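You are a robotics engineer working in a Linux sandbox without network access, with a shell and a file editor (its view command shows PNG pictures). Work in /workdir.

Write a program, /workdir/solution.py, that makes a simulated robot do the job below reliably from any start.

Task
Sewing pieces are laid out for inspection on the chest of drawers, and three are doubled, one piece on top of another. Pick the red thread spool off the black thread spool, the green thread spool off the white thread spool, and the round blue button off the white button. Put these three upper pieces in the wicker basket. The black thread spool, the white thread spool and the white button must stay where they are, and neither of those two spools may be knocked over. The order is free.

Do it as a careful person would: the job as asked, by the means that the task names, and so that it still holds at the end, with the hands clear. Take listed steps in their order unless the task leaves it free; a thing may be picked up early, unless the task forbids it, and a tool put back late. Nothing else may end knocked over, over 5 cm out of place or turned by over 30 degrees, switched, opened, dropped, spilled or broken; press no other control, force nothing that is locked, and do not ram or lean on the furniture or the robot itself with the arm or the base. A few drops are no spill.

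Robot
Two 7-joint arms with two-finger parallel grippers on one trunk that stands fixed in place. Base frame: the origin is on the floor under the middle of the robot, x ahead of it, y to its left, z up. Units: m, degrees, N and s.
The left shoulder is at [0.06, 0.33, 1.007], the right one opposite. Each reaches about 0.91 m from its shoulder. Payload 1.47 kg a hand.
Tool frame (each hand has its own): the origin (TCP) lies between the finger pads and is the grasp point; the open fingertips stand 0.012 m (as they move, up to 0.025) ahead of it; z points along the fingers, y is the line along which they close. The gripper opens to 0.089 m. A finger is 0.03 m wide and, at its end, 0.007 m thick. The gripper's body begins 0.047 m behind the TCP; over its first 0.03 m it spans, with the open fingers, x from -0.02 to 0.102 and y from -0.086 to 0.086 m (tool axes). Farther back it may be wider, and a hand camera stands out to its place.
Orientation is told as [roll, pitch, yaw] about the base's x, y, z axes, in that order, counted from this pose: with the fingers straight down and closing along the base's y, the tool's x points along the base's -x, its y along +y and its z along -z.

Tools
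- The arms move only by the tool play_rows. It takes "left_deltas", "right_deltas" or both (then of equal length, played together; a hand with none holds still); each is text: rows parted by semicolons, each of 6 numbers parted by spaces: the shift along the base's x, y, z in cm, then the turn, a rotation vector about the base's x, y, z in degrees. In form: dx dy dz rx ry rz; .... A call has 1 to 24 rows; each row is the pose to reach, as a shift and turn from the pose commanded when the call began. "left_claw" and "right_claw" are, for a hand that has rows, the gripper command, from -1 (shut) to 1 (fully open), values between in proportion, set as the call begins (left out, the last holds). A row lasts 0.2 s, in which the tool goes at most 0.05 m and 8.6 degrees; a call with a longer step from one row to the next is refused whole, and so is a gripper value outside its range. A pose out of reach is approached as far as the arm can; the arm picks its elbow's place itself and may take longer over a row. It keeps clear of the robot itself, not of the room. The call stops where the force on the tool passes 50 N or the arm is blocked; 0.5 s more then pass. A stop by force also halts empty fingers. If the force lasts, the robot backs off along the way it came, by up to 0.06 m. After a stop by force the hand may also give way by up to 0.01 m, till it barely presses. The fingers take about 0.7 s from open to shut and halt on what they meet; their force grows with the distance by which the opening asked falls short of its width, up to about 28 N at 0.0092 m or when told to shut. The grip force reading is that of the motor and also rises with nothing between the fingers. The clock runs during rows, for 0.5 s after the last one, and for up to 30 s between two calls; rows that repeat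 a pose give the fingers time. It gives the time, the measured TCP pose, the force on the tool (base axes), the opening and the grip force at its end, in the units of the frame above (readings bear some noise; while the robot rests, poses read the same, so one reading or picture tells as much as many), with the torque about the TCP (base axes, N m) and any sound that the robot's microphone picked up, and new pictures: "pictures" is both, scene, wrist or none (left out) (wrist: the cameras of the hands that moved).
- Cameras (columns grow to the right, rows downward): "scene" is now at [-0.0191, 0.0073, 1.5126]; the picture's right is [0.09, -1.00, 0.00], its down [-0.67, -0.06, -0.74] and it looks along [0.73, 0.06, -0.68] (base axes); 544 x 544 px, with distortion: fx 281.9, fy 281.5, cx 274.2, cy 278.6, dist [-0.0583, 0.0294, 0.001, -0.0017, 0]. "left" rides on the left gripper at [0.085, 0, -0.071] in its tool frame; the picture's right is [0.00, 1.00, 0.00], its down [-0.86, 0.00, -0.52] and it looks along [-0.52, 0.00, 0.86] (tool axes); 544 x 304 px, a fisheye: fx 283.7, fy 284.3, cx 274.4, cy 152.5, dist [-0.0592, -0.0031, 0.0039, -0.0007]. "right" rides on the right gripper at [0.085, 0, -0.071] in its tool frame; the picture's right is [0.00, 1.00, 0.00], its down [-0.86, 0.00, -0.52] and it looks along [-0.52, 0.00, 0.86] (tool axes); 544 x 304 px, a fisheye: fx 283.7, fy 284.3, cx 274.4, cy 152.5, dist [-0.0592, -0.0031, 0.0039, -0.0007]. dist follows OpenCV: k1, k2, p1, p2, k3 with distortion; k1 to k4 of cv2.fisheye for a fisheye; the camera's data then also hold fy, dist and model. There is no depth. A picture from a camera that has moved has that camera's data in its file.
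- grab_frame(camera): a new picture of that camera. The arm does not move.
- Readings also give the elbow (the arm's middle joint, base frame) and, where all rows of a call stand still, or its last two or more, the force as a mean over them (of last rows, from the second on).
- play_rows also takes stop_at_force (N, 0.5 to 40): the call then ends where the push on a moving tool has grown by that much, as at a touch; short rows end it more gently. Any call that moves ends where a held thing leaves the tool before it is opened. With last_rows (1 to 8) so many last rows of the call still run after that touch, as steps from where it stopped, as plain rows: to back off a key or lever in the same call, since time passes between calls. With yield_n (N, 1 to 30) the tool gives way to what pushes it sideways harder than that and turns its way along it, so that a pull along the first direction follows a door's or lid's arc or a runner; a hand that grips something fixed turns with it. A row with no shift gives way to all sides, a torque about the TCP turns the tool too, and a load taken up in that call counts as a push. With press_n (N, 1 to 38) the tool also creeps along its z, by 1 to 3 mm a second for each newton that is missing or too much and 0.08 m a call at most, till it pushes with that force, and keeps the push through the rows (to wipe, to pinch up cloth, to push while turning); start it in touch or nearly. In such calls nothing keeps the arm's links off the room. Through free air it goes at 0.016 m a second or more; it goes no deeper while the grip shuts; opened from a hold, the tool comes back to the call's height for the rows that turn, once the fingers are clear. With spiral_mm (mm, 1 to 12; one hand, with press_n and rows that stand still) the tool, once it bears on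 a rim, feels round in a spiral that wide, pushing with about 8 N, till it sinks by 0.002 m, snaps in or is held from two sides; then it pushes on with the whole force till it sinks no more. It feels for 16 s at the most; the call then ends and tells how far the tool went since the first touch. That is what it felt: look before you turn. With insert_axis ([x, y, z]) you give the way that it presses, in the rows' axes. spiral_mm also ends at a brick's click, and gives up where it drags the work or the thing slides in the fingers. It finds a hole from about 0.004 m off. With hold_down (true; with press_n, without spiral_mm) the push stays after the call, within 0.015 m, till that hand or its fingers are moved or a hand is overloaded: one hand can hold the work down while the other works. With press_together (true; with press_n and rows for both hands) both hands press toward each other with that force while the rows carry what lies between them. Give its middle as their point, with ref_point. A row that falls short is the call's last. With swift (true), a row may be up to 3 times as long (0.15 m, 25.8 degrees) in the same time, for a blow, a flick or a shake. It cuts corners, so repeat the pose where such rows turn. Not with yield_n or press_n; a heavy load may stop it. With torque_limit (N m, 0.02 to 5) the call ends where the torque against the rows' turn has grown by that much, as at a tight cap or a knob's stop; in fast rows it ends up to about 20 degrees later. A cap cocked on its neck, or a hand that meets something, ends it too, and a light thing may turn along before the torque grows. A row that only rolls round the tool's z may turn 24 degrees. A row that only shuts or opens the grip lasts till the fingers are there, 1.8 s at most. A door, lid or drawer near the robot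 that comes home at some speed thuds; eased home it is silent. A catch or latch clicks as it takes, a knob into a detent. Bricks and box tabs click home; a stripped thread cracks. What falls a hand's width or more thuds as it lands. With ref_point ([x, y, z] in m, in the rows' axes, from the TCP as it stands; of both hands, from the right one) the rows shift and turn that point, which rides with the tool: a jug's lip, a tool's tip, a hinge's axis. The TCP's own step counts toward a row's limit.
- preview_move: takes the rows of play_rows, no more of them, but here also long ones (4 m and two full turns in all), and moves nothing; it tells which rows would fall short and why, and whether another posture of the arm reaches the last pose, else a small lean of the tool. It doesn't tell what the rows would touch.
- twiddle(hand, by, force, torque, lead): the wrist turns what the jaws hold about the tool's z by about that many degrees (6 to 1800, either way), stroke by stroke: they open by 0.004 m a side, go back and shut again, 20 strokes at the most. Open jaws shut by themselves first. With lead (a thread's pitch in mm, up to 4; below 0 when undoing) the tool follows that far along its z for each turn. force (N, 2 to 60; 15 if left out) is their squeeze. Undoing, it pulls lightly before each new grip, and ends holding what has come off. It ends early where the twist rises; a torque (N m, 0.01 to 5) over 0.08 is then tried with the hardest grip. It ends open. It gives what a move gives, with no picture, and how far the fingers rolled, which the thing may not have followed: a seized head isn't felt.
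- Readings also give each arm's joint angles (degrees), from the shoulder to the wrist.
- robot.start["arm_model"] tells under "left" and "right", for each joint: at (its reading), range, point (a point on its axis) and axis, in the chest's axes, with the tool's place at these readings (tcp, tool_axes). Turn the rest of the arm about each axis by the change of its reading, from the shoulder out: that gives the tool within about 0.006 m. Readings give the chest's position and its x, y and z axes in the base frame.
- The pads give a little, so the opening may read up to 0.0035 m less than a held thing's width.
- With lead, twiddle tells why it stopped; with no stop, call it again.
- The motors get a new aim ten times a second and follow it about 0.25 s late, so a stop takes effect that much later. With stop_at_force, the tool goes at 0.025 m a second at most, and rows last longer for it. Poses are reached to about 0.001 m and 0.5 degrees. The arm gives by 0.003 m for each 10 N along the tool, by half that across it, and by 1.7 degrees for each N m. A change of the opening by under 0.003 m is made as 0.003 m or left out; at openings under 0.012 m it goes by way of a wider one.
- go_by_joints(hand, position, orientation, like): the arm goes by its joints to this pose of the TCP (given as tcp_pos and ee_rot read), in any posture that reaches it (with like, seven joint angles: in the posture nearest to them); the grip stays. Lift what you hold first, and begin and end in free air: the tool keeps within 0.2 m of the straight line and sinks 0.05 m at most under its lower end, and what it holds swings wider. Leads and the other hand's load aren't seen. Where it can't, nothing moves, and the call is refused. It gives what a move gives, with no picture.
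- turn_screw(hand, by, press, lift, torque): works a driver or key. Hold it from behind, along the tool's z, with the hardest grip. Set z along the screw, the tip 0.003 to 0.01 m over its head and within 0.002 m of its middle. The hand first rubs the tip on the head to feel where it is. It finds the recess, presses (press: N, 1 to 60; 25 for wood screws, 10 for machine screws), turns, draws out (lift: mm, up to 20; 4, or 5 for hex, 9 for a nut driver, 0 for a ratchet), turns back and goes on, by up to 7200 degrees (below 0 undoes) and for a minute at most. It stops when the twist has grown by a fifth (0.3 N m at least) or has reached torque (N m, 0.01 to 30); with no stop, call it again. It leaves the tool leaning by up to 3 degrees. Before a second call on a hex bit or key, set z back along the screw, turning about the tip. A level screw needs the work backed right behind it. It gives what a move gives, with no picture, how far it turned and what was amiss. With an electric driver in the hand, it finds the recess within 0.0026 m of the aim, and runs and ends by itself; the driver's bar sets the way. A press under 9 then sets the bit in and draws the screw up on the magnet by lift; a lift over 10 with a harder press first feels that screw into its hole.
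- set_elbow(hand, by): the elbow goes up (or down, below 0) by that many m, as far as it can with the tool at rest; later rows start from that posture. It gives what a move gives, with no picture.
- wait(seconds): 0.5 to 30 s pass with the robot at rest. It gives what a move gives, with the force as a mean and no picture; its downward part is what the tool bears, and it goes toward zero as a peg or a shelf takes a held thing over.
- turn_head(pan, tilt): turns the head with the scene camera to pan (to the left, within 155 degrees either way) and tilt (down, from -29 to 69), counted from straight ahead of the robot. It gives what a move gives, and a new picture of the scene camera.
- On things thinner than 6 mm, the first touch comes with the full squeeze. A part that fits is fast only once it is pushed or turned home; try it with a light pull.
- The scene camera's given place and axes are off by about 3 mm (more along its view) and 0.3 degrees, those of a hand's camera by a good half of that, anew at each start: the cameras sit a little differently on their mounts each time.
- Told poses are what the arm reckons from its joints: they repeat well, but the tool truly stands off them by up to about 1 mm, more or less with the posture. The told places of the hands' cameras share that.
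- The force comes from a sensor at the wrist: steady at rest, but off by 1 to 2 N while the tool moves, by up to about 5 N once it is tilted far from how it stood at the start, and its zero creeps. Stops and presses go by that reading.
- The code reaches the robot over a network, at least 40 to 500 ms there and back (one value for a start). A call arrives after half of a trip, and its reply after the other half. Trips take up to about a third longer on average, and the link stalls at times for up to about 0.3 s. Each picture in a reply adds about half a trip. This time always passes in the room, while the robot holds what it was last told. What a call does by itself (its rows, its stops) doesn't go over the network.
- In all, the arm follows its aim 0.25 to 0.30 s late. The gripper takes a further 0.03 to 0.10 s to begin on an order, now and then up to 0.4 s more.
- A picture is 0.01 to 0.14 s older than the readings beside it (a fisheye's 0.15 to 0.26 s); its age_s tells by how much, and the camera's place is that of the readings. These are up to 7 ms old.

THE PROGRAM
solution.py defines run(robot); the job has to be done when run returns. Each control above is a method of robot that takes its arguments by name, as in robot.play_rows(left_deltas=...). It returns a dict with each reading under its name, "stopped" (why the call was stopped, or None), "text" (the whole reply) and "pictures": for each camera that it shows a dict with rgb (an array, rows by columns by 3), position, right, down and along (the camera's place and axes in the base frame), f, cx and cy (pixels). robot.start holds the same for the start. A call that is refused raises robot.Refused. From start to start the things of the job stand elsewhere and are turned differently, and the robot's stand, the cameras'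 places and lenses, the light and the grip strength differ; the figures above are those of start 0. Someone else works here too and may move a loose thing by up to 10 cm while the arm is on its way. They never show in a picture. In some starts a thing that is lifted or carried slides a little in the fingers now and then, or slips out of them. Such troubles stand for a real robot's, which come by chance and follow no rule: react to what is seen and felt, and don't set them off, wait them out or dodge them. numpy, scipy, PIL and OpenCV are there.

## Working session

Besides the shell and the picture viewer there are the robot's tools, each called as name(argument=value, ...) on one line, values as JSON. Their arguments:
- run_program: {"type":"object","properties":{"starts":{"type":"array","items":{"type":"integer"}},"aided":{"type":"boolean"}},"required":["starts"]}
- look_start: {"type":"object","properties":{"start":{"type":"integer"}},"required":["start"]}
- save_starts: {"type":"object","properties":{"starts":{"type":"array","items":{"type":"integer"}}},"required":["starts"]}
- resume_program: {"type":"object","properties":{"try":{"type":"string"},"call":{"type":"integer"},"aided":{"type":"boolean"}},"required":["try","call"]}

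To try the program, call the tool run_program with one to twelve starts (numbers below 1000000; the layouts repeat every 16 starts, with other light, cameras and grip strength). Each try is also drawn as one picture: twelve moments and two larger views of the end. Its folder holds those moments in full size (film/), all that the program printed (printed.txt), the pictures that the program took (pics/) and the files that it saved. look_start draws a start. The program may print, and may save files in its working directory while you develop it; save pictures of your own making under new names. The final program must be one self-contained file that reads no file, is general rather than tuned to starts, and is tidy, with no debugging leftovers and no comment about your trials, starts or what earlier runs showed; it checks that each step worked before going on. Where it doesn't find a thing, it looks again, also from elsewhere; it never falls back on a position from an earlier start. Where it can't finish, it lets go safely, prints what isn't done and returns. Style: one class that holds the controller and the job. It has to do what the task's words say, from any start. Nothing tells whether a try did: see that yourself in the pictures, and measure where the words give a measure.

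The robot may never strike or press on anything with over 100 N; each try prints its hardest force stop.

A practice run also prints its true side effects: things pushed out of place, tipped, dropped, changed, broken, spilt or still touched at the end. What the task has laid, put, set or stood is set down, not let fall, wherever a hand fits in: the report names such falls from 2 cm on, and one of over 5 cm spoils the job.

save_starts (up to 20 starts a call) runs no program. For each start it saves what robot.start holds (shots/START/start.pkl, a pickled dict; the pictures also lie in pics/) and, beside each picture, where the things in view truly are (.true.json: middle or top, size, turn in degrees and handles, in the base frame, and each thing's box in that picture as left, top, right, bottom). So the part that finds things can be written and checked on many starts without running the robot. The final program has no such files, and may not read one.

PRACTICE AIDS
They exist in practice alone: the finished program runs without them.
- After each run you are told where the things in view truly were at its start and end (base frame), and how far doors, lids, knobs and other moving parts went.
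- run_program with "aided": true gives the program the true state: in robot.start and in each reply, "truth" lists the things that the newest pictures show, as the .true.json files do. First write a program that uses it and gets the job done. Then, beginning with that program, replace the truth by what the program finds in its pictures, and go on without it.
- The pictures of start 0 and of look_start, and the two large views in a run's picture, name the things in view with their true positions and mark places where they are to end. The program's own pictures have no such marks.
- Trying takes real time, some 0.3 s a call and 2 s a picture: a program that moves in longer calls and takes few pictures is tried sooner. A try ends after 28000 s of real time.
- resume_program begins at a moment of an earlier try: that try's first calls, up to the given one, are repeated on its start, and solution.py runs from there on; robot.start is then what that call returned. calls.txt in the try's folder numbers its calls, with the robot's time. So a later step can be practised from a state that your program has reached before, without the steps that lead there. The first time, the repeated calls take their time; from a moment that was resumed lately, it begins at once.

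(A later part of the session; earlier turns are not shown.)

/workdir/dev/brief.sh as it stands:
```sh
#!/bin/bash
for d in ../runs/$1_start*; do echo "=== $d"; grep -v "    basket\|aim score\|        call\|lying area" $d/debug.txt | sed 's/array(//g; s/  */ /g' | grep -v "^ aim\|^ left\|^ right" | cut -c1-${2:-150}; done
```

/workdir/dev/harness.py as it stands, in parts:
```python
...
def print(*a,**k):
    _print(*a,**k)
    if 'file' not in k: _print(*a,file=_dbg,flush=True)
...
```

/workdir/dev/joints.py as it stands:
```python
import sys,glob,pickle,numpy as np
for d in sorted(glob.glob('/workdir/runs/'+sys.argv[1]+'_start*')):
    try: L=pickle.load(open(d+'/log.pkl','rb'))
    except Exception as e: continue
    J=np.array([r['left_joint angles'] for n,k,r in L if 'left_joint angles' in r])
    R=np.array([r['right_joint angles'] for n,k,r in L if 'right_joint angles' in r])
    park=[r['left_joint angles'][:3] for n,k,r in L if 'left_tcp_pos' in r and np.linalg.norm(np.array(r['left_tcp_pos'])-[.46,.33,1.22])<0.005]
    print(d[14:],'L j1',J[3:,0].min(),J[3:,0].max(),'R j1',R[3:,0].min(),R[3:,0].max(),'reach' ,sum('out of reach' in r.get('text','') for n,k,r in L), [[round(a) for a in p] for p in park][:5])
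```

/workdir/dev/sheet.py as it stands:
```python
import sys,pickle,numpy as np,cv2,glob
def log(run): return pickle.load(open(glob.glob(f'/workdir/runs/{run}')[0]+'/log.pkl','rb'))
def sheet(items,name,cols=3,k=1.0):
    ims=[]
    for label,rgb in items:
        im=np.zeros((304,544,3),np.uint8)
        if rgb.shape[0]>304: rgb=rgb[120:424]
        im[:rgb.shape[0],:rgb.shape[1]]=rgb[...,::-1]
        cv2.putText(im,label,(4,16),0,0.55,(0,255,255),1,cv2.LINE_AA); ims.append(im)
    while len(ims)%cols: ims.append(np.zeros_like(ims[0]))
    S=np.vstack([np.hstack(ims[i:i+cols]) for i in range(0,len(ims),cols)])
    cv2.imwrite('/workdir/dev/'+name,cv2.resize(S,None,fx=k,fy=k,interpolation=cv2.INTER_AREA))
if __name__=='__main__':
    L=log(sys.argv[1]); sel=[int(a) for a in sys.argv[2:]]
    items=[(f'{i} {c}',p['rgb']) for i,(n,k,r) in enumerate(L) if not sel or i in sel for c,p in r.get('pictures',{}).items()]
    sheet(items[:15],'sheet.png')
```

run_program(starts=[48,49,51,53,54,58])

```text
start 48: the program ran to its end; ended at 148 s after 62 calls; force stops 0; side effects: none; picture: runs/031_start48/film.png
truly, at the start (base frame, m): button middle [0.537, -0.15, 0.955], turned 180.0 degrees; peg basket middle [0.641, 0.134, 0.99], turned -93.0 degrees; thread spool middle [0.657, -0.13, 1.014], turned 180.0 degrees; thread spool middle [0.657, -0.23, 1.014], turned 180.0 degrees; thread spool middle [0.657, -0.13, 0.971], turned 180.0 degrees; thread spool middle [0.657, -0.23, 0.971], turned -180.0 degrees; clothes peg middle [0.626, 0.09, 0.963], turned 89.0 degrees; sprung jaw of the clothes peg middle [0.633, 0.096, 0.963], turned to -0.0 degrees (shut 0.0, open 16.0); clothes peg middle [0.644, 0.091, 0.963], turned 85.0 degrees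; sprung jaw of the clothes peg middle [0.631, 0.169, 0.963], turned to -0.0 degrees (shut 0.0, open 16.0); sprung jaw of the clothes peg middle [0.651, 0.097, 0.963], turned to -0.0 degrees (shut 0.0, open 16.0); clothes peg middle [0.638, 0.174, 0.963], turned -94.0 degrees; clothes peg middle [0.661, 0.089, 0.963], turned 89.0 degrees; broken half button middle [0.559, -0.243, 0.952], turned -150.0 degrees; sprung jaw of the clothes peg middle [0.668, 0.094, 0.963], turned to -0.0 degrees (shut 0.0, open 16.0); clothes peg middle [0.649, 0.174, 0.963], turned 87.0 degrees
truly, at the end (base frame, m): button middle [0.642, 0.138, 0.97], turned -150.0 degrees; peg basket middle [0.641, 0.134, 0.99], turned -94.0 degrees; thread spool middle [0.67, 0.152, 0.978], turned 72.0 degrees; thread spool middle [0.634, 0.095, 0.989], turned -159.0 degrees; thread spool middle [0.657, -0.13, 0.971], turned 180.0 degrees; thread spool middle [0.657, -0.23, 0.971], turned 180.0 degrees; button middle [0.538, -0.149, 0.952], turned -180.0 degrees; lint roller middle [0.577, -0.429, 0.976], turned -80.0 degrees; roll of the lint roller middle [0.586, -0.482, 0.976], turned to -0.0 degrees (shut 0.0, open 360.0); broken half button middle [0.559, -0.243, 0.952], turned -150.0 degrees; sprung jaw of the clothes peg middle [0.588, 0.19, 0.963], turned to -0.0 degrees (shut 0.0, open 16.0); clothes peg middle [0.598, 0.182, 0.963], turned 89.0 degrees; sprung jaw of the clothes peg middle [0.605, 0.188, 0.963], turned to -0.0 degrees (shut 0.0, open 16.0); button middle [0.662, -0.352, 0.952], turned -130.0 degrees; button middle [0.657, -0.322, 0.952], turned -80.0 degrees; sprung jaw of the clothes peg middle [0.614, 0.171, 0.963], turned to -0.0 degrees (shut 0.0, open 16.0)
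truly, parts that move: sprung jaw of the clothes peg turns from 0 (shut) to 16 (open) degrees: -0 at the start, -0 to -0 on the way, -0 at the end; sprung jaw of the clothes peg turns from 0 (shut) to 16 (open) degrees: -0 at the start, -0 to -0 on the way, -0 at the end; sprung jaw of the clothes peg turns from 0 (shut) to 16 (open) degrees: -0 at the start, -0 to -0 on the way, -0 at the end; sprung jaw of the clothes peg turns from 0 (shut) to 16 (open) degrees: -0 at the start, -0 to -0 on the way, -0 at the end; roll of the lint roller turns from 0 (shut) to 360 (open) degrees: -0 at the start, -0 to -0 on the way, -0 at the end; sprung jaw of the clothes peg turns from 0 (shut) to 16 (open) degrees: -0 at the start, -0 to -0 on the way, -0 at the end; sprung jaw of the clothes peg turns from 0 (shut) to 16 (open) degrees: -0 at the start, -0 to -0 on the way, -0 at the end; sprung jaw of the clothes peg turns from 0 (shut) to 16 (open) degrees: -0 at the start, -0 to -0 on the way, -0 at the end
Setback: forced drop
Done: all three upper pieces are in the basket.

start 49: the program ran to its end; ended at 167 s after 64 calls; force stops 0; side effects: thread tipped; thread was pushed out of place; picture: runs/031_start49/film.png
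truly, at the start (base frame, m): button middle [0.57, -0.052, 0.955], turned 180.0 degrees; peg basket middle [0.761, 0.138, 0.99], turned 80.0 degrees; thread spool middle [0.69, -0.032, 1.014], turned 180.0 degrees; thread spool middle [0.69, -0.132, 1.014], turned 180.0 degrees; thread spool middle [0.69, -0.032, 0.971], turned 180.0 degrees; thread spool middle [0.69, -0.132, 0.971], turned 180.0 degrees; broken half button middle [0.592, -0.145, 0.952], turned -150.0 degrees
truly, at the end (base frame, m): button middle [0.796, 0.158, 0.97], turned -179.0 degrees; peg basket middle [0.761, 0.138, 0.99], turned 80.0 degrees; thread spool middle [0.758, 0.141, 0.989], turned -90.0 degrees; thread spool middle [0.77, -0.096, 0.964], turned 161.0 degrees; thread spool middle [0.688, -0.029, 0.971], turned -178.0 degrees; thread spool middle [0.702, -0.171, 0.964], turned -163.0 degrees; button middle [0.57, -0.052, 0.952], turned 180.0 degrees; lint roller middle [0.577, -0.429, 0.976], turned -80.0 degrees; roll of the lint roller middle [0.586, -0.482, 0.976], turned to -0.0 degrees (shut 0.0, open 360.0); broken half button middle [0.592, -0.145, 0.952], turned -150.0 degrees; button middle [0.695, -0.254, 0.952], turned -130.0 degrees; button middle [0.69, -0.224, 0.952], turned -80.0 degrees; clothes peg middle [0.729, 0.184, 0.963], turned -99.0 degrees; thread spool middle [0.79, -0.475, 1.431], turned -60.0 degrees; sprung jaw of the clothes peg middle [0.739, 0.18, 0.963], turned to -0.0 degrees (shut 0.0, open 16.0); clothes peg middle [0.746, 0.185, 0.963], turned -97.0 degrees
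truly, parts that move: roll of the lint roller turns from 0 (shut) to 360 (open) degrees: -0 at the start, -0 to -0 on the way, -0 at the end; sprung jaw of the clothes peg turns from 0 (shut) to 16 (open) degrees: -0 at the start, -0 to -0 on the way, -0 at the end; sprung jaw of the clothes peg turns from 0 (shut) to 16 (open) degrees: -0 at the start, -0 to -0 on the way, -0 at the end; sprung jaw of the clothes peg turns from 0 (shut) to 16 (open) degrees: -0 at the start, -0 to -0 on the way, -0 at the end; sprung jaw of the clothes peg turns from 0 (shut) to 16 (open) degrees: -0 at the start, -0 to -0 on the way, -0 at the end; sprung jaw of the clothes peg turns from 0 (shut) to 16 (open) degrees: -0 at the start, -0 to -0 on the way, -0 at the end; sprung jaw of the clothes peg turns from 0 (shut) to 16 (open) degrees: -0 at the start, -0 to -0 on the way, -0 at the end; sprung jaw of the clothes peg turns from 0 (shut) to 16 (open) degrees: -0 at the start, -0 to -0 on the way, -0 at the end
Setback: forced drop
Setback: no hand can bring the green thread spool to the basket from where it lies
Setback: no hand can bring the green thread spool to the basket from where it lies
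Setback: no hand can bring the green thread spool to the basket from where it lies
Setback: no hand can bring the green thread spool to the basket from where it lies
Setback: no hand can bring the green thread spool to the basket from where it lies
Not done: the green thread spool is not seen in the basket; the white thread spool is not where it was.

start 51: the program ran to its end; ended at 154 s after 60 calls; force stops 0; side effects: none; picture: runs/031_start51/film.png
truly, at the start (base frame, m): button middle [0.532, -0.15, 0.955], turned 180.0 degrees; peg basket middle [0.708, 0.105, 0.99], turned 148.0 degrees; thread spool middle [0.652, -0.13, 1.014], turned 180.0 degrees; thread spool middle [0.652, -0.23, 1.014], turned 180.0 degrees; thread spool middle [0.652, -0.13, 0.971], turned 180.0 degrees; thread spool middle [0.652, -0.23, 0.971], turned -180.0 degrees; broken half button middle [0.554, -0.243, 0.952], turned -150.0 degrees; lint roller middle [0.577, -0.429, 0.976], turned -80.0 degrees
truly, at the end (base frame, m): peg basket middle [0.708, 0.105, 0.99], turned 148.0 degrees; thread spool middle [0.647, 0.141, 0.989], turned -169.0 degrees; thread spool middle [0.777, 0.096, 0.982], turned -78.0 degrees; thread spool middle [0.652, -0.13, 0.971], turned -180.0 degrees; thread spool middle [0.655, -0.231, 0.971], turned -178.0 degrees; button middle [0.532, -0.15, 0.952], turned -180.0 degrees; lint roller middle [0.577, -0.429, 0.976], turned -80.0 degrees; roll of the lint roller middle [0.586, -0.482, 0.976], turned to -0.0 degrees (shut 0.0, open 360.0); broken half button middle [0.554, -0.243, 0.952], turned -150.0 degrees; button middle [0.652, -0.322, 0.952], turned -80.0 degrees; button middle [0.657, -0.352, 0.952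], turned -130.0 degrees; sprung jaw of the clothes peg middle [0.687, 0.173, 0.963], turned to -0.0 degrees (shut 0.0, open 16.0); clothes peg middle [0.688, 0.164, 0.963], turned 149.0 degrees; clothes peg middle [0.701, 0.176, 0.963], turned 147.0 degrees; sprung jaw of the clothes peg middle [0.7, 0.185, 0.963], turned to -0.0 degrees (shut 0.0, open 16.0); lid middle [0.792, -0.18, 1.16], turned 180.0 degrees
truly, parts that move: roll of the lint roller turns from 0 (shut) to 360 (open) degrees: -0 at the start, -0 to -0 on the way, -0 at the end; sprung jaw of the clothes peg turns from 0 (shut) to 16 (open) degrees: -0 at the start, -0 to -0 on the way, -0 at the end; sprung jaw of the clothes peg turns from 0 (shut) to 16 (open) degrees: -0 at the start, -0 to -0 on the way, -0 at the end; sprung jaw of the clothes peg turns from 0 (shut) to 16 (open) degrees: -0 at the start, -0 to -0 on the way, -0 at the end; sprung jaw of the clothes peg turns from 0 (shut) to 16 (open) degrees: -0 at the start, -0 to -0 on the way, -0 at the end; top chest drawer slides from 0 (shut) to 343 (open) mm: 0 at the start, 0 to 0 on the way, 0 at the end; sprung jaw of the clothes peg turns from 0 (shut) to 16 (open) degrees: -0 at the start, -0 to -0 on the way, -0 at the end; sprung jaw of the clothes peg turns from 0 (shut) to 16 (open) degrees: -0 at the start, -0 to -0 on the way, -0 at the end
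Setback: forced drop
Done: all three upper pieces are in the basket.

start 53: the program ran to its end; ended at 209 s after 82 calls; force stops 0; side effects: thread tipped; thread was pushed out of place; lint roller was pushed out of place; picture: runs/031_start53/film.png
truly, at the start (base frame, m): button middle [0.57, -0.043, 0.955], turned 180.0 degrees; peg basket middle [0.689, 0.171, 0.99], turned 150.0 degrees; thread spool middle [0.69, -0.023, 1.014], turned 180.0 degrees; thread spool middle [0.69, -0.123, 1.014], turned 180.0 degrees; thread spool middle [0.69, -0.023, 0.971], turned 180.0 degrees; thread spool middle [0.69, -0.123, 0.971], turned 180.0 degrees; broken half button middle [0.592, -0.136, 0.952], turned -150.0 degrees
truly, at the end (base frame, m): peg basket middle [0.689, 0.171, 0.99], turned 150.0 degrees; thread spool middle [0.705, 0.151, 0.989], turned -118.0 degrees; thread spool middle [0.647, 0.191, 0.982], turned 150.0 degrees; thread spool middle [0.69, -0.024, 0.971], turned 180.0 degrees; thread spool middle [0.722, -0.156, 0.964], turned -136.0 degrees; button middle [0.57, -0.043, 0.952], turned 180.0 degrees; lint roller middle [0.577, -0.382, 0.976], turned -80.0 degrees; roll of the lint roller middle [0.586, -0.436, 0.976], turned to 51.1 degrees (shut 0.0, open 360.0); clothes peg middle [0.667, 0.229, 0.963], turned 151.0 degrees; sprung jaw of the clothes peg middle [0.665, 0.238, 0.963], turned to -0.0 degrees (shut 0.0, open 16.0); clothes peg middle [0.679, 0.242, 0.963], turned 149.0 degrees; sprung jaw of the clothes peg middle [0.678, 0.25, 0.963], turned to -0.0 degrees (shut 0.0, open 16.0); sprung jaw of the clothes peg middle [0.666, 0.209, 0.963], turned to -0.0 degrees (shut 0.0, open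 16.0); clothes peg middle [0.664, 0.218, 0.963], turned -31.0 degrees; clothes peg middle [0.656, 0.203, 0.963], turned -27.0 degrees; sprung jaw of the clothes peg middle [0.616, 0.148, 0.963], turned to -0.0 degrees (shut 0.0, open 16.0)
truly, parts that move: roll of the lint roller turns from 0 (shut) to 360 (open) degrees: -0 at the start, -0 to 51.1 on the way, 51.1 at the end; sprung jaw of the clothes peg turns from 0 (shut) to 16 (open) degrees: -0 at the start, -0 to -0 on the way, -0 at the end; sprung jaw of the clothes peg turns from 0 (shut) to 16 (open) degrees: -0 at the start, -0 to -0 on the way, -0 at the end; sprung jaw of the clothes peg turns from 0 (shut) to 16 (open) degrees: -0 at the start, -0 to -0 on the way, -0 at the end; sprung jaw of the clothes peg turns from 0 (shut) to 16 (open) degrees: -0 at the start, -0 to -0 on the way, -0 at the end; sprung jaw of the clothes peg turns from 0 (shut) to 16 (open) degrees: -0 at the start, -0 to -0 on the way, -0 at the end; sprung jaw of the clothes peg turns from 0 (shut) to 16 (open) degrees: -0 at the start, -0 to -0 on the way, -0 at the end; sprung jaw of the clothes peg turns from 0 (shut) to 16 (open) degrees: -0 at the start, -0 to -0 on the way, -0 at the end
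Setback: stopped in row 12 (left hand): the held thing left the tool; the commanded pose is now the measured one
Setback: forced drop
Setback: the green thread spool is not where it was seen
Setback: stopped in row 5 (left hand): the held thing left the tool; the commanded pose is now the measured one
Not done: the white thread spool is not where it was.

start 54: the program ran to its end; ended at 174 s after 65 calls; force stops 0; side effects: none; picture: runs/031_start54/film.png
truly, at the start (base frame, m): button middle [0.563, -0.1, 0.955], turned 180.0 degrees; peg basket middle [0.686, 0.202, 0.99], turned 159.0 degrees; thread spool middle [0.683, -0.08, 1.014], turned 180.0 degrees; thread spool middle [0.683, -0.18, 1.014], turned 180.0 degrees; thread spool middle [0.683, -0.08, 0.971], turned 180.0 degrees; thread spool middle [0.683, -0.18, 0.971], turned 180.0 degrees; broken half button middle [0.585, -0.193, 0.952], turned -150.0 degrees; sprung jaw of the clothes peg middle [0.637, 0.171, 0.963], turned to -0.0 degrees (shut 0.0, open 16.0); clothes peg middle [0.634, 0.179, 0.963], turned -21.0 degrees; sprung jaw of the clothes peg middle [0.64, 0.188, 0.963], turned to -0.0 degrees (shut 0.0, open 16.0); clothes peg middle [0.637, 0.196, 0.963], turned -19.0 degrees; sprung jaw of the clothes peg middle [0.647, 0.204, 0.963], turned to -0.0 degrees (shut 0.0, open 16.0); clothes peg middle [0.645, 0.212, 0.963], turned -22.0 degrees; sprung jaw of the clothes peg middle [0.652, 0.22, 0.963], turned to -0.0 degrees (shut 0.0, open 16.0); clothes peg middle [0.649, 0.229, 0.963], turned -19.0 degrees; sprung jaw of the clothes peg middle [0.658, 0.236, 0.963], turned to -0.0 degrees (shut 0.0, open 16.0)
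truly, at the end (base frame, m): button middle [0.687, 0.2, 0.97], turned -92.0 degrees; peg basket middle [0.686, 0.202, 0.99], turned 159.0 degrees; thread spool middle [0.641, 0.225, 0.982], turned -99.0 degrees; thread spool middle [0.724, 0.182, 0.989], turned -103.0 degrees; thread spool middle [0.683, -0.081, 0.971], turned 180.0 degrees; thread spool middle [0.683, -0.18, 0.971], turned 180.0 degrees; button middle [0.563, -0.1, 0.952], turned 180.0 degrees; lint roller middle [0.627, -0.379, 0.976], turned -80.0 degrees; roll of the lint roller middle [0.636, -0.432, 0.976], turned to -0.0 degrees (shut 0.0, open 360.0); clothes peg middle [0.655, 0.256, 0.963], turned 160.0 degrees; sprung jaw of the clothes peg middle [0.652, 0.264, 0.963], turned to -0.0 degrees (shut 0.0, open 16.0); clothes peg middle [0.665, 0.27, 0.963], turned 158.0 degrees; sprung jaw of the clothes peg middle [0.663, 0.279, 0.963], turned to -0.0 degrees (shut 0.0, open 16.0); clothes peg middle [0.655, 0.245, 0.963], turned -22.0 degrees; sprung jaw of the clothes peg middle [0.658, 0.236, 0.963], turned to -0.0 degrees (shut 0.0, open 16.0); sprung jaw of the clothes peg middle [0.646, 0.205, 0.963], turned to -0.0 degrees (shut 0.0, open 16.0)
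truly, parts that move: sprung jaw of the clothes peg turns from 0 (shut) to 16 (open) degrees: -0 at the start, -0 to -0 on the way, -0 at the end; sprung jaw of the clothes peg turns from 0 (shut) to 16 (open) degrees: -0 at the start, -0 to -0 on the way, -0 at the end; sprung jaw of the clothes peg turns from 0 (shut) to 16 (open) degrees: -0 at the start, -0 to -0 on the way, -0 at the end; sprung jaw of the clothes peg turns from 0 (shut) to 16 (open) degrees: -0 at the start, -0 to -0 on the way, -0 at the end; sprung jaw of the clothes peg turns from 0 (shut) to 16 (open) degrees: -0 at the start, -0 to -0 on the way, -0 at the end; roll of the lint roller turns from 0 (shut) to 360 (open) degrees: -0 at the start, -0 to -0 on the way, -0 at the end; sprung jaw of the clothes peg turns from 0 (shut) to 16 (open) degrees: -0 at the start, -0 to -0 on the way, -0 at the end; sprung jaw of the clothes peg turns from 0 (shut) to 16 (open) degrees: -0 at the start, -0 to -0 on the way, -0 at the end
Setback: forced drop
Setback: no hand can bring the red thread spool to the basket from where it lies
Done: all three upper pieces are in the basket.

start 58: the program ran to its end; ended at 155 s after 63 calls; force stops 0; side effects: thread tipped; thread was pushed out of place; picture: runs/031_start58/film.png
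truly, at the start (base frame, m): button middle [0.57, -0.005, 0.955], turned 180.0 degrees; peg basket middle [0.656, 0.166, 0.99], turned 14.0 degrees; thread spool middle [0.69, 0.015, 1.014], turned 180.0 degrees; thread spool middle [0.69, -0.085, 1.014], turned 180.0 degrees; thread spool middle [0.69, 0.015, 0.971], turned 180.0 degrees; thread spool middle [0.69, -0.085, 0.971], turned 180.0 degrees; broken half button middle [0.592, -0.098, 0.952], turned -150.0 degrees; sprung jaw of the clothes peg middle [0.593, 0.198, 0.963], turned to -0.0 degrees (shut 0.0, open 16.0); clothes peg middle [0.6, 0.193, 0.963], turned -166.0 degrees; sprung jaw of the clothes peg middle [0.6, 0.182, 0.963], turned to -0.0 degrees (shut 0.0, open 16.0); sprung jaw of the clothes peg middle [0.597, 0.216, 0.963], turned to -0.0 degrees (shut 0.0, open 16.0); clothes peg middle [0.607, 0.177, 0.963], turned -168.0 degrees; clothes peg middle [0.604, 0.212, 0.963], turned -164.0 degrees; sprung jaw of the clothes peg middle [0.608, 0.167, 0.963], turned to -0.0 degrees (shut 0.0, open 16.0); clothes peg middle [0.616, 0.162, 0.963], turned -166.0 degrees; sprung jaw of the clothes peg middle [0.615, 0.115, 0.963], turned to -0.0 degrees (shut 0.0, open 16.0)
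truly, at the end (base frame, m): 
truly, parts that move: sprung jaw of the clothes peg turns from 0 (shut) to 16 (open) degrees: -0 at the start, -0 to -0 on the way, -0 at the end; sprung jaw of the clothes peg turns from 0 (shut) to 16 (open) degrees: -0 at the start, -0 to -0 on the way, -0 at the end; sprung jaw of the clothes peg turns from 0 (shut) to 16 (open) degrees: -0 at the start, -0 to -0 on the way, -0 at the end; sprung jaw of the clothes peg turns from 0 (shut) to 16 (open) degrees: -0 at the start, -0 to -0 on the way, -0 at the end; sprung jaw of the clothes peg turns from 0 (shut) to 16 (open) degrees: -0 at the start, -0 to -0 on the way, -0 at the end; roll of the lint roller turns from 0 (shut) to 360 (open) degrees: -0 at the start, -0 to -0 on the way, -0 at the end; sprung jaw of the clothes peg turns from 0 (shut) to 16 (open) degrees: -0 at the start, -0 to -0 on the way, -0 at the end; sprung jaw of the clothes peg turns from 0 (shut) to 16 (open) degrees: -0 at the start, -0 to -0 on the way, -0 at the end
Setback: forced drop
Setback: no hand can bring the green thread spool to the basket from where it lies
Setback: no hand can bring the green thread spool to the basket from where it lies
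Setback: no hand can bring the green thread spool to the basket from where it lies
Setback: no hand can bring the green thread spool to the basket from where it lies
Setback: no hand can bring the green thread spool to the basket from where it lies
Not done: the green thread spool is not seen in the basket.
```

```bash
cd /workdir/dev; for s in 49 53 58; do echo == $s; grep -v "    basket\|aim score\|        call" ../runs/031_start$s/debug.txt | sed 's/array(//g; s/  */ /g' | cut -c1-190; done; python3 joints.py 031 | cut -c1-200
```

```text
== 49
survey 10.0 [ 0.759 0.14 79.605] {'red': [ 0.6886, -0.0303, 1.0091]), 'green': [ 0.6875, -0.1303, 1.0093]), 'blue': [ 0.5691, -0.0495, 0.9572])} []
 left 4.81 [ 0.568 -0.049 0.979 -36.699 2. ]
 right inf [ 0.567 -0.051 0.979 38.842 6. ]
pick blue left [ 0.568 -0.049 0.979 -36.699 2. ] True None
 aim 15.0 [ 0.5676 -0.05 0.9552]
 aim 20.9 [ 0.5696 -0.053 0.9552]
touch 0.0002
gripped 0.022 [-0.1, -0.3, -0.2] [-0.0003 0.0003 0.0001 0.0013 -0.4 ]
 via [ 0.643 0.057 1.088 -24.885 15.5 ]
drop [ 0.783 0.162 0.997 -13.1 25. ] [ 0.759 0.14 79.605]
set down 0.0002
survey 52.5 [ 0.759 0.141 78.782] {'red': [ 0.6886, -0.0307, 1.0091]), 'green': [ 0.6883, -0.1293, 1.0074]), 'blue': [0.7937, 0.1586, 0.968 ])} ['blue']
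 left 8.59 [ 0.689 -0.031 1.031 -89.846 35. ]
 right inf [ 0.689 -0.031 1.031 55.452 35. ]
pick red left [ 0.689 -0.031 1.031 -89.846 35. ] True None
 aim 57.3 [ 0.6891 -0.0282 1.0145]
 aim 61.7 [ 0.6891 -0.0297 1.0145]
gripped 0.0272 [-0.2, -1.8, 0.6] [-0.0004 0.0005 -0.0001 -0.2964 0.0001]
drop [ 0.762 0.141 1.008 -0.107 25. ] [ 0.759 0.141 78.782]
set down -0.0002
survey 91.4 [ 0.759 0.141 78.879] {'red': [0.7506, 0.1462, 0.986 ]), 'green': [ 0.6872, -0.1306, 1.0098]), 'blue': [0.7942, 0.1584, 0.968 ])} ['blue', 'red']
 left 10.74 [ 0.687 -0.131 1.031 -36.29 35. ]
 right inf [ 0.687 -0.131 1.031 17.628 35. ]
pick green left [ 0.687 -0.131 1.031 -36.29 35. ] True None
 aim 96.6 [ 0.6877 -0.1306 1.0145]
 aim 100.9 [ 0.6877 -0.1306 1.0145]
gripped 0.0272 [-0.2, -1.3, -0.1] [ 0.0005 -0.0002 0.0008 0.4039 -0.2997]
 via [ 0.646 -0.016 1.088 -43.056 29.95 ]
FORCED DROP of carry 2 at [0.6546, -0.0647, 1.0881]
 STOP call 40 forced drop None
Setback: forced drop
survey 117.2 [ 0.759 0.141 79.118] {'red': [0.7508, 0.1457, 0.986 ]), 'green': [ 0.7626, -0.0916, 0.9718])} ['blue', 'red']
 lying area 727
 lying [ 0.7715 -0.0936 0.964 ] 65.5
Setback: no hand can bring the green thread spool to the basket from where it lies
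survey 127.0 [ 0.759 0.141 79.11 ] {'red': [0.7505, 0.1459, 0.986 ]), 'green': [ 0.7626, -0.0917, 0.9714]), 'blue': [0.7976, 0.1598, 0.968 ])} ['blue', 'red']
 lying area 722
 lying [ 0.7708 -0.0932 0.964 ] 65.8
Setback: no hand can bring the green thread spool to the basket from where it lies
survey 136.9 [ 0.759 0.141 79.056] {'red': [0.7521, 0.1455, 0.986 ]), 'green': [ 0.7631, -0.0913, 0.9715])} ['blue', 'red']
 lying area 730
 lying [ 0.7721 -0.0926 0.964 ] 73.4
Setback: no hand can bring the green thread spool to the basket from where it lies
survey 146.6 [ 0.759 0.141 79.093] {'red': [0.7507, 0.1459, 0.986 ]), 'green': [ 0.7628, -0.0909, 0.9717]), 'blue': [0.7966, 0.16 , 0.968 ])} ['blue', 'red']
 lying area 719
 lying [ 0.7709 -0.0931 0.964 ] 75.7
Setback: no hand can bring the green thread spool to the basket from where it lies
survey 156.4 [ 0.759 0.141 79.065] {'red': [0.751 , 0.1459, 0.986 ]), 'green': [ 0.7627, -0.0914, 0.9718]), 'blue': [0.7975, 0.1589, 0.968 ])} ['blue', 'red']
 lying area 731
 lying [ 0.7712 -0.093 0.964 ] 70.5
Setback: no hand can bring the green thread spool to the basket from where it lies
survey 166.2 [ 0.759 0.141 79.116] {'red': [0.751 , 0.1458, 0.986 ]), 'green': [ 0.7628, -0.0913, 0.9714]), 'blue': [0.7961, 0.1597, 0.968 ])} ['blue', 'red']
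Not done: the green thread spool is not seen in the basket; the white thread spool is not where it was.
== 53
survey 9.5 [ 0.689 0.167 150.581] {'green': [ 0.6874, -0.1241, 1.0105]), 'red': [ 0.6882, -0.0245, 1.0104]), 'blue': [ 0.5695, -0.0439, 0.9578])} []
 left 6.18 [ 0.569 -0.043 0.979 -36.271 2. ]
 right inf [ 0.569 -0.044 0.979 39.313 2. ]
pick blue left [ 0.569 -0.043 0.979 -36.271 2. ] True None
 aim 14.6 [ 0.5725 -0.0464 0.9552]
 aim 20.1 [ 0.5755 -0.0494 0.9552]
touch -0.0003
gripped 0.022 [-0.3, 0.1, -0.3] [-0.0006 0.0002 0.0001 -0.0246 0.4 ]
 STOP call 12 stopped in row 12 (left hand): the held thing left the tool; the commanded pose is now the measured one thud
Setback: stopped in row 12 (left hand): the held thing left the tool; the commanded pose is now the measured one
survey 58.8 [ 0.688 0.167 150.192] {'green': [ 0.6874, -0.1241, 1.0103]), 'red': [ 0.6882, -0.0243, 1.0107])} []
 left 5.18 [ 0.688 -0.024 1.031 -29.421 35. ]
 right 16.97 [ 0.688 -0.024 1.031 15.952 35. ]
pick red left [ 0.688 -0.024 1.031 -29.421 35. ] True None
 aim 62.9 [ 0.6927 -0.0263 1.0145]
 aim 67.1 [ 0.6922 -0.0268 1.0145]
gripped 0.0273 [-1.1, 2.3, 1.2] [ 0.0004 -0.0005 0.0002 0.0048 0.4003]
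drop [ 0.712 0.157 1.008 34.931 25. ] [ 0.688 0.167 150.192]
set down -0.0001
survey 93.5 [ 0.689 0.168 150.991] {'green': [ 0.6877, -0.124 , 1.0103]), 'red': [0.7049, 0.1498, 0.986 ]), 'blue': [0.6584, 0.1323, 0.968 ])} ['red', 'blue']
 left 6.54 [ 0.688 -0.124 1.031 -35.878 35. ]
 right 18.19 [ 0.688 -0.124 1.031 18.164 35. ]
pick green left [ 0.688 -0.124 1.031 -35.878 35. ] True None
 aim 98.5 [ 0.6927 -0.1265 1.0145]
 aim 102.6 [ 0.6922 -0.127 1.0145]
gripped 0.0273 [-1.0, 2.5, 0.8] [-0.0001 0.0002 0.0002 -0.1949 0.2006]
 via [ 0.631 -0.033 1.088 -34.011 30.075]
FORCED DROP of carry 2 at [0.6561, -0.0837, 1.0882]
 STOP call 44 forced drop None
Setback: forced drop
survey 117.1 [ 0.689 0.168 151.019] {'green': [ 0.6501, -0.1413, 0.9724]), 'red': [0.705 , 0.1498, 0.986 ])} ['red', 'blue']
 lying area 767
 lying [ 0.6561 -0.1406 0.964 ] 63.3
 left 18.58 [ 0.637 -0.134 0.978 -18.289 55. ]
 right 27.55 [ 0.642 -0.156 0.979 47.624 55. ]
pick green left [ 0.637 -0.134 0.978 -18.289 55. ] False 63.27001626651945
 lying area 812
 lying [ 0.6591 -0.1455 0.964 ] 63.6
 lying area 0
Setback: the green thread spool is not where it was seen
survey 138.1 [ 0.688 0.167 150.15 ] {'green': [ 0.6093, -0.2167, 0.9713]), 'red': [0.7049, 0.1496, 0.986 ])} ['red', 'blue']
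 lying area 716
 lying [ 0.6147 -0.2178 0.964 ] 51.9
 left 10.06 [ 0.609 -0.214 0.98 -34.642 25. ]
 right inf [ 0.611 -0.223 0.981 51.433 20. ]
pick green left [ 0.609 -0.214 0.98 -34.642 25. ] False 51.86181858561373
 lying area 731
 lying [ 0.6156 -0.2227 0.964 ] 55.7
 lying area 713
 lying [ 0.6159 -0.2221 0.964 ] 57.8
gripped 0.0441 [-0.9, 1.9, 0.3] [ 0.0005 0.0007 -0.0003 0.3105 0.3002]
 STOP call 61 stopped in row 5 (left hand): the held thing left the tool; the commanded pose is now the measured one None
Setback: stopped in row 5 (left hand): the held thing left the tool; the commanded pose is now the measured one
survey 165.7 [ 0.688 0.167 150.182] {'green': [ 0.6028, -0.2406, 0.9717]), 'red': [0.7048, 0.1499, 0.986 ])} ['red', 'blue']
 lying area 752
 lying [ 0.609 -0.2415 0.964 ] 58.5
 left 16.52 [ 0.602 -0.236 0.98 -36.146 30. ]
 right inf [ 0.606 -0.247 0.981 59.162 20. ]
pick green left [ 0.602 -0.236 0.98 -36.146 30. ] False 58.45436101914565
 lying area 750
 lying [ 0.6105 -0.2472 0.964 ] 66.2
 lying area 716
 lying [ 0.6102 -0.2455 0.964 ] 64.1
gripped 0.0432 [-0.9, 2.4, 0.3] [-0.0001 -0.0008 -0.0005 0.2603 -0.1999]
drop [ 0.646 0.191 1.001 -28.392 10. ] [ 0.688 0.167 150.182]
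set down -0.0021
survey 209.3 [ 0.689 0.168 151.048] {'green': [0.6507, 0.1877, 0.986 ]), 'red': [0.7055, 0.1498, 0.986 ])} ['red', 'blue', 'green']
Not done: the white thread spool is not where it was.
== 58
survey 10.0 [ 0.659 0.167 13.342] {'blue': [ 0.5728, -0.0043, 0.9567]), 'red': [0.6912, 0.0165, 1.0099]), 'green': [ 0.6917, -0.0836, 1.0087])} []
 left 5.61 [ 0.573 -0.003 0.979 -83.11 2. ]
 right 15.74 [ 0.57 -0.007 0.979 42.43 16. ]
pick blue left [ 0.573 -0.003 0.979 -83.11 2. ] True None
 aim 15.2 [ 0.5718 -0.0068 0.9552]
 aim 21.0 [ 0.5718 -0.0078 0.9552]
touch 0.0004
gripped 0.0216 [-0.5, 0.7, 0.0] [0.0008 0.0002 0. 0.2099 0.2 ]
drop [ 0.632 0.164 0.995 -46.351 10. ] [ 0.659 0.167 13.342]
set down 0.0005
survey 50.8 [ 0.659 0.167 13.369] {'blue': [0.6359, 0.1631, 0.968 ]), 'red': [0.6913, 0.0161, 1.0096]), 'green': [ 0.6915, -0.0837, 1.0087])} ['blue']
 left 4.97 [ 0.691 0.016 1.031 -46.446 30. ]
 right 12.55 [ 0.691 0.016 1.031 38.741 35. ]
pick red left [ 0.691 0.016 1.031 -46.446 30. ] True None
 aim 55.5 [0.6923 0.0146 1.0145]
 aim 59.9 [0.6928 0.0141 1.0145]
gripped 0.0272 [-0.8, 0.3, -0.4] [ 0.0005 0.0003 0.0003 -0.0045 -0.0999]
drop [ 0.686 0.171 1.008 -44.144 20. ] [ 0.659 0.167 13.369]
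set down -0.0012
survey 84.3 [ 0.659 0.166 14.142] {'blue': [0.6389, 0.1627, 0.968 ]), 'red': [0.6808, 0.178 , 0.986 ]), 'green': [ 0.6916, -0.0837, 1.0085])} ['blue', 'red']
 left 6.99 [ 0.692 -0.084 1.031 -33.234 35. ]
 right 12.77 [ 0.692 -0.084 1.031 21.309 35. ]
pick green left [ 0.692 -0.084 1.031 -33.234 35. ] True None
 aim 89.5 [ 0.6921 -0.0847 1.0145]
 aim 93.7 [ 0.6931 -0.0852 1.0145]
gripped 0.0272 [-0.8, 0.6, -0.4] [-0.0001 -0.0004 0.001 0.1775 -0.3999]
FORCED DROP of carry 2 at [0.6597, -0.0414, 1.0885]
 STOP call 39 forced drop None
Setback: forced drop
survey 109.2 [ 0.659 0.166 14.194] {'blue': [0.6386, 0.1627, 0.968 ]), 'red': [0.6808, 0.178 , 0.986 ]), 'green': [ 0.6846, -0.0812, 0.9656])} ['blue', 'red']
 lying area 0
 aim 112.8 [ 0.6816 -0.0832 0.9715]
Setback: no hand can bring the green thread spool to the basket from where it lies
survey 118.2 [ 0.659 0.167 12.896] {'blue': [0.6387, 0.1629, 0.968 ]), 'red': [0.6809, 0.178 , 0.986 ]), 'green': [ 0.6845, -0.0812, 0.9658])} ['blue', 'red']
 lying area 0
 aim 121.8 [ 0.6815 -0.0827 0.9715]
Setback: no hand can bring the green thread spool to the basket from where it lies
survey 127.3 [ 0.659 0.167 13.407] {'blue': [0.6387, 0.1629, 0.968 ]), 'red': [0.6808, 0.178 , 0.986 ]), 'green': [ 0.6848, -0.0812, 0.9655])} ['blue', 'red']
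 lying area 0
 aim 130.9 [ 0.6818 -0.0827 0.9715]
Setback: no hand can bring the green thread spool to the basket from where it lies
survey 136.4 [ 0.658 0.167 13.236] {'blue': [0.6389, 0.1627, 0.968 ]), 'red': [0.6808, 0.178 , 0.986 ]), 'green': [ 0.685 , -0.0811, 0.9653])} ['blue', 'red']
 lying area 0
 aim 139.9 [ 0.682 -0.0831 0.9715]
Setback: no hand can bring the green thread spool to the basket from where it lies
survey 145.4 [ 0.659 0.167 13.16 ] {'blue': [0.6388, 0.1632, 0.968 ]), 'red': [0.6808, 0.178 , 0.986 ]), 'green': [ 0.6849, -0.0812, 0.9656])} ['blue', 'red']
 lying area 0
 aim 149.0 [ 0.6814 -0.0837 0.9715]
Setback: no hand can bring the green thread spool to the basket from where it lies
survey 154.5 [ 0.659 0.167 13.289] {'blue': [0.6388, 0.163 , 0.968 ]), 'red': [0.6808, 0.178 , 0.986 ]), 'green': [ 0.6848, -0.0811, 0.9653])} ['blue', 'red']
Not done: the green thread spool is not seen in the basket.
031_start48 L j1 -10.6 35.2 R j1 6.7 46.7 reach 0 [[-1, -46, -13], [-1, -46, -13], [-7, -45, -9], [14, -50, -21], [14, -50, -21]]
031_start49 L j1 -2.0 45.9 R j1 -5.9 10.8 reach 0 [[16, -51, -22], [16, -51, -22], [-2, -46, -12], [-2, -46, -12], [46, -68, -42]]
031_start51 L j1 0.6 44.3 R j1 -3.7 27.4 reach 0 [[2, -47, -15], [2, -47, -14], [36, -60, -35], [14, -50, -22], [14, -50, -22]]
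031_start53 L j1 -89.3 44.3 R j1 -26.6 2.8 reach 0 [[14, -50, -21], [14, -50, -21], [39, -63, -38], [14, -50, -22], [14, -50, -22]]
031_start54 L j1 6.5 45.5 R j1 19.0 19.5 reach 0 [[18, -51, -24], [18, -51, -24], [43, -66, -40], [14, -50, -22], [15, -50, -22]]
031_start58 L j1 8.7 52.6 R j1 -1.7 18.2 reach 0 [[29, -57, -31], [29, -57, -31], [34, -59, -34], [14, -50, -21], [14, -50, -21]]
```

View /workdir/runs/031_start58/film.png

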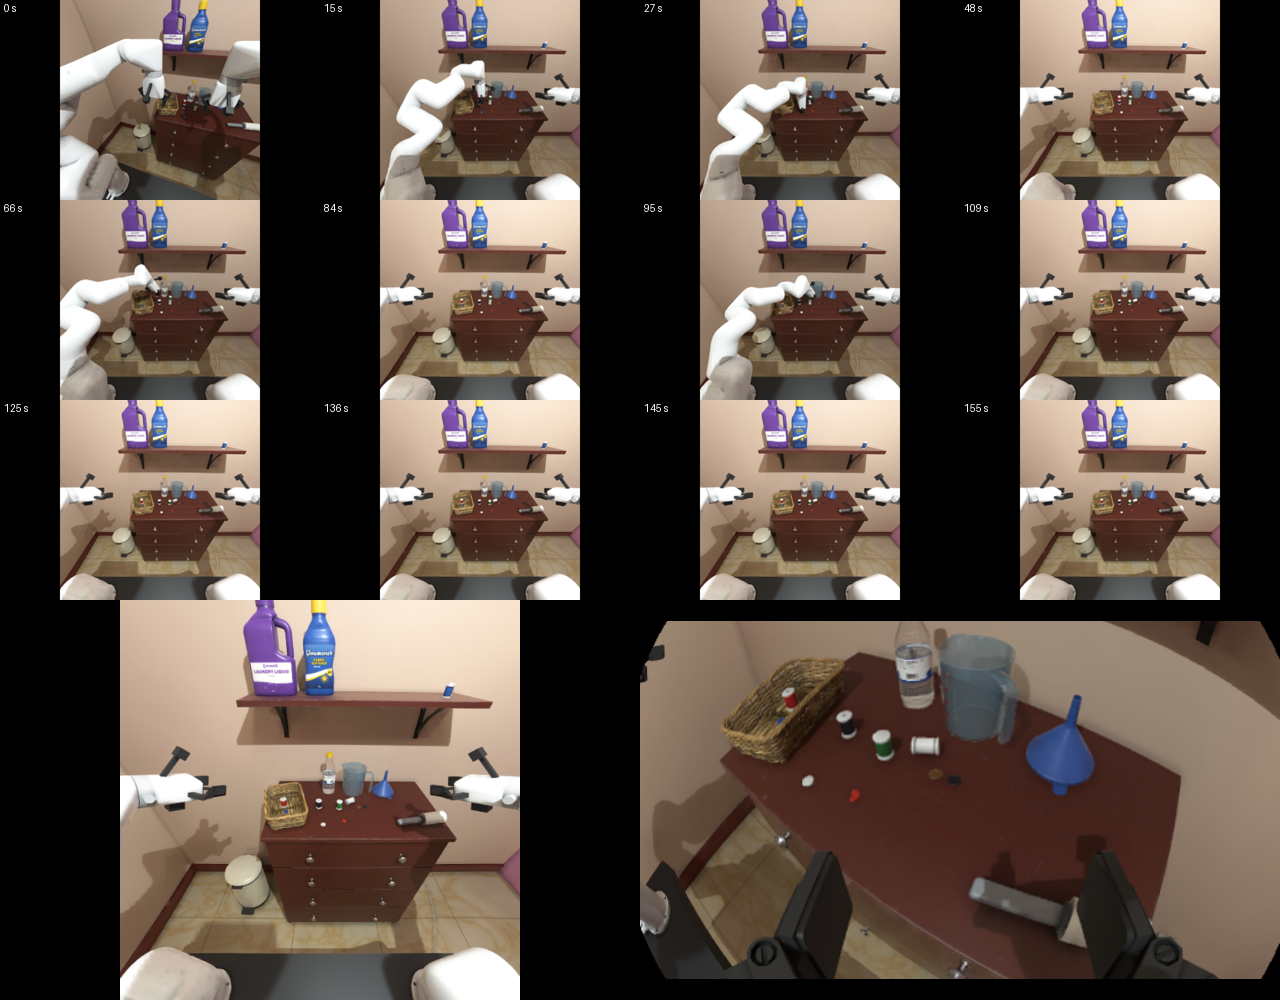

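```bash
cd /workdir/dev; python3 - <<'E'
from sheet import log
import numpy as np
L=log('031_start53')
for i,(n,k,r) in enumerate(L):
    if i<43: continue
    T=r.get('truth',[]); T=T['things'] if isinstance(T,dict) else T
    print(i,r['time'],r['left_tcp_pos'],r['left_ee_rot'],r['left_gripper_width'],r['left_contact_force'],list(r['pictures']),[(t['centre']) for t in T if 'lint' in t['name']], r['right_tcp_pos'] if abs(r['right_tcp_pos'][0]-.46)>.01 else '')
E
```

```text
43 108.8 [0.6677, -0.1091, 1.0881] [0.2, 35.1, 144.1] 0.0273 [-1.1, 2.0, 0.6] ['left'] [] 
44 112.7 [0.6432, -0.0589, 1.0879] [-0.4, 31.6, 145.0] 0.0 [-0.9, 2.2, 0.4] [] [] 
45 115.9 [0.4601, 0.331, 1.22] [0.7, 68.1, 145.5] 0.0884 [-2.5, 4.6, 1.5] [] [] 
46 117.1 [0.4602, 0.3297, 1.2199] [-0.5, 67.7, 144.9] 0.0884 [-2.3, 4.7, 1.6] ['scene', 'right', 'left'] [] 
47 120.0 [0.4604, 0.3295, 1.2199] [0.6, 68.0, 145.4] 0.0884 [-2.5, 4.7, 1.4] ['right', 'left'] [] [0.574, -0.1657, 1.1902]
48 122.1 [0.4597, 0.3301, 1.2201] [-0.2, 68.4, 144.6] 0.0884 [-2.3, 4.7, 1.6] [] [] 
49 126.6 [0.582, -0.1159, 1.088] [0.0, 54.8, 161.9] 0.0655 [-2.3, 4.5, 1.6] ['right', 'left'] [] 
50 131.5 [0.622, -0.1337, 1.0132] [0.0, 54.8, 161.8] 0.0655 [-2.3, 4.2, 1.7] ['left'] [] 
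51 133.4 [0.582, -0.1152, 1.0874] [0.2, 55.1, 162.3] 0.0655 [-2.4, 4.5, 1.8] [] [] 
52 136.8 [0.4598, 0.3294, 1.2204] [-0.3, 68.2, 144.6] 0.0884 [-2.3, 4.6, 1.6] [] [] 
53 138.1 [0.4607, 0.33, 1.2199] [-0.3, 68.2, 144.6] 0.0884 [-2.3, 4.9, 1.8] ['scene', 'right', 'left'] [] 
54 140.5 [0.4595, 0.3301, 1.2204] [0.4, 67.8, 145.3] 0.0884 [-2.2, 4.7, 1.3] ['right', 'left'] [] [0.5312, -0.2334, 1.1904]
55 142.2 [0.4596, 0.3299, 1.2202] [0.4, 67.8, 145.3] 0.0884 [-2.5, 4.7, 1.4] [] [] 
56 146.9 [0.5676, -0.1847, 1.0872] [-0.5, 25.0, 145.1] 0.0655 [-1.0, 2.0, 0.4] ['right', 'left'] [] 
57 151.6 [0.5947, -0.2115, 1.0152] [0.1, 25.0, 149.0] 0.0655 [-1.0, 2.0, 0.2] ['left'] [] 
58 154.5 [0.6101, -0.2177, 0.9795] [-0.2, 25.3, 151.5] 0.0655 [-0.9, 1.9, 0.4] [] [] 
59 156.4 [0.6099, -0.2178, 0.9796] [-0.2, 25.3, 151.5] 0.0441 [-0.9, 1.9, 0.3] [] [] 
60 158.0 [0.6093, -0.2187, 0.9953] [0.1, 24.8, 151.6] 0.0441 [-0.8, 2.0, 0.0] [] [] 
61 159.7 [0.5717, -0.1977, 1.0743] [0.0, 26.7, 151.2] 0.0 [-0.9, 1.9, 0.3] ['left'] [] 
62 160.8 [0.5667, -0.1852, 1.0885] [0.1, 25.0, 145.2] 0.0 [-0.5, 2.0, 0.2] [] [] 
63 164.5 [0.4598, 0.3298, 1.2201] [0.1, 67.8, 145.1] 0.0884 [-2.4, 4.6, 1.1] [] [] 
64 165.7 [0.4602, 0.3307, 1.2195] [0.4, 68.4, 145.3] 0.0884 [-2.1, 4.8, 1.2] ['scene', 'right', 'left'] [] 
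65 168.3 [0.46, 0.3301, 1.2202] [0.0, 67.7, 145.0] 0.0884 [-2.4, 4.7, 1.2] ['right', 'left'] [] [0.524, -0.2531, 1.1898]
66 170.3 [0.4602, 0.33, 1.22] [-0.7, 68.1, 144.3] 0.0884 [-2.4, 5.0, 1.4] [] [] 
67 175.0 [0.5553, -0.2028, 1.0885] [-0.1, 30.1, 144.2] 0.0655 [-1.2, 2.2, 0.2] ['right', 'left'] [] 
68 179.9 [0.5862, -0.2331, 1.0147] [0.0, 29.9, 151.3] 0.0655 [-1.0, 2.2, 0.1] ['left'] [] 
69 182.8 [0.6021, -0.2415, 0.9795] [0.0, 29.8, 149.8] 0.0655 [-0.9, 2.6, 0.1] [] [] 
70 184.7 [0.6021, -0.2415, 0.9796] [0.1, 29.8, 149.8] 0.0432 [-0.9, 2.4, 0.3] [] [] 
71 186.3 [0.6024, -0.2403, 0.9955] [-0.3, 30.2, 149.2] 0.0432 [-0.8, 2.7, -0.1] [] [] 
72 188.4 [0.5524, -0.2122, 1.0877] [0.4, 30.0, 149.6] 0.0429 [-1.0, 2.4, -0.2] ['left'] [] 
73 193.0 [0.6459, 0.1921, 1.088] [-0.4, 9.9, 151.8] 0.0429 [-0.6, 1.0, -0.8] ['right', 'left'] [] 
74 197.3 [0.6466, 0.1909, 1.0129] [0.1, 10.0, 151.3] 0.0429 [-0.7, 1.1, -0.6] [] [] 
75 200.3 [0.6468, 0.1907, 0.9988] [0.1, 10.0, 151.8] 0.0429 [-1.0, 1.3, -0.1] [] [] 
76 201.9 [0.6468, 0.1907, 0.9988] [0.1, 10.0, 151.8] 0.0568 [-0.6, 1.2, -0.3] [] [] 
77 204.0 [0.6462, 0.1919, 1.0877] [0.1, 10.1, 151.3] 0.0568 [-0.9, 1.3, -0.8] ['left'] [] 
78 206.6 [0.4595, 0.3296, 1.22] [1.0, 68.0, 146.0] 0.0887 [-2.4, 5.0, 0.9] [] [] 
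79 208.1 [0.4595, 0.3295, 1.2197] [1.0, 67.9, 145.9] 0.0887 [-2.9, 5.0, 0.8] [] [] 
80 209.3 [0.4596, 0.3297, 1.2201] [0.2, 68.3, 145.1] 0.0887 [-2.5, 5.1, 1.1] ['scene', 'right', 'left'] [] 
```

```bash
cd /workdir/dev; python3 - <<'E'
from sheet import log,sheet
L=log('031_start53')
items=[(f'{i} {c}',L[i][2]['pictures'][c]['rgb']) for i,c in [(46,'right'),(49,'left'),(50,'left'),(53,'right'),(57,'left'),(64,'right'),(67,'left'),(68,'left'),(80,'right')]]
sheet(items,'sheet.png')
E
```

```text
(no output)
```

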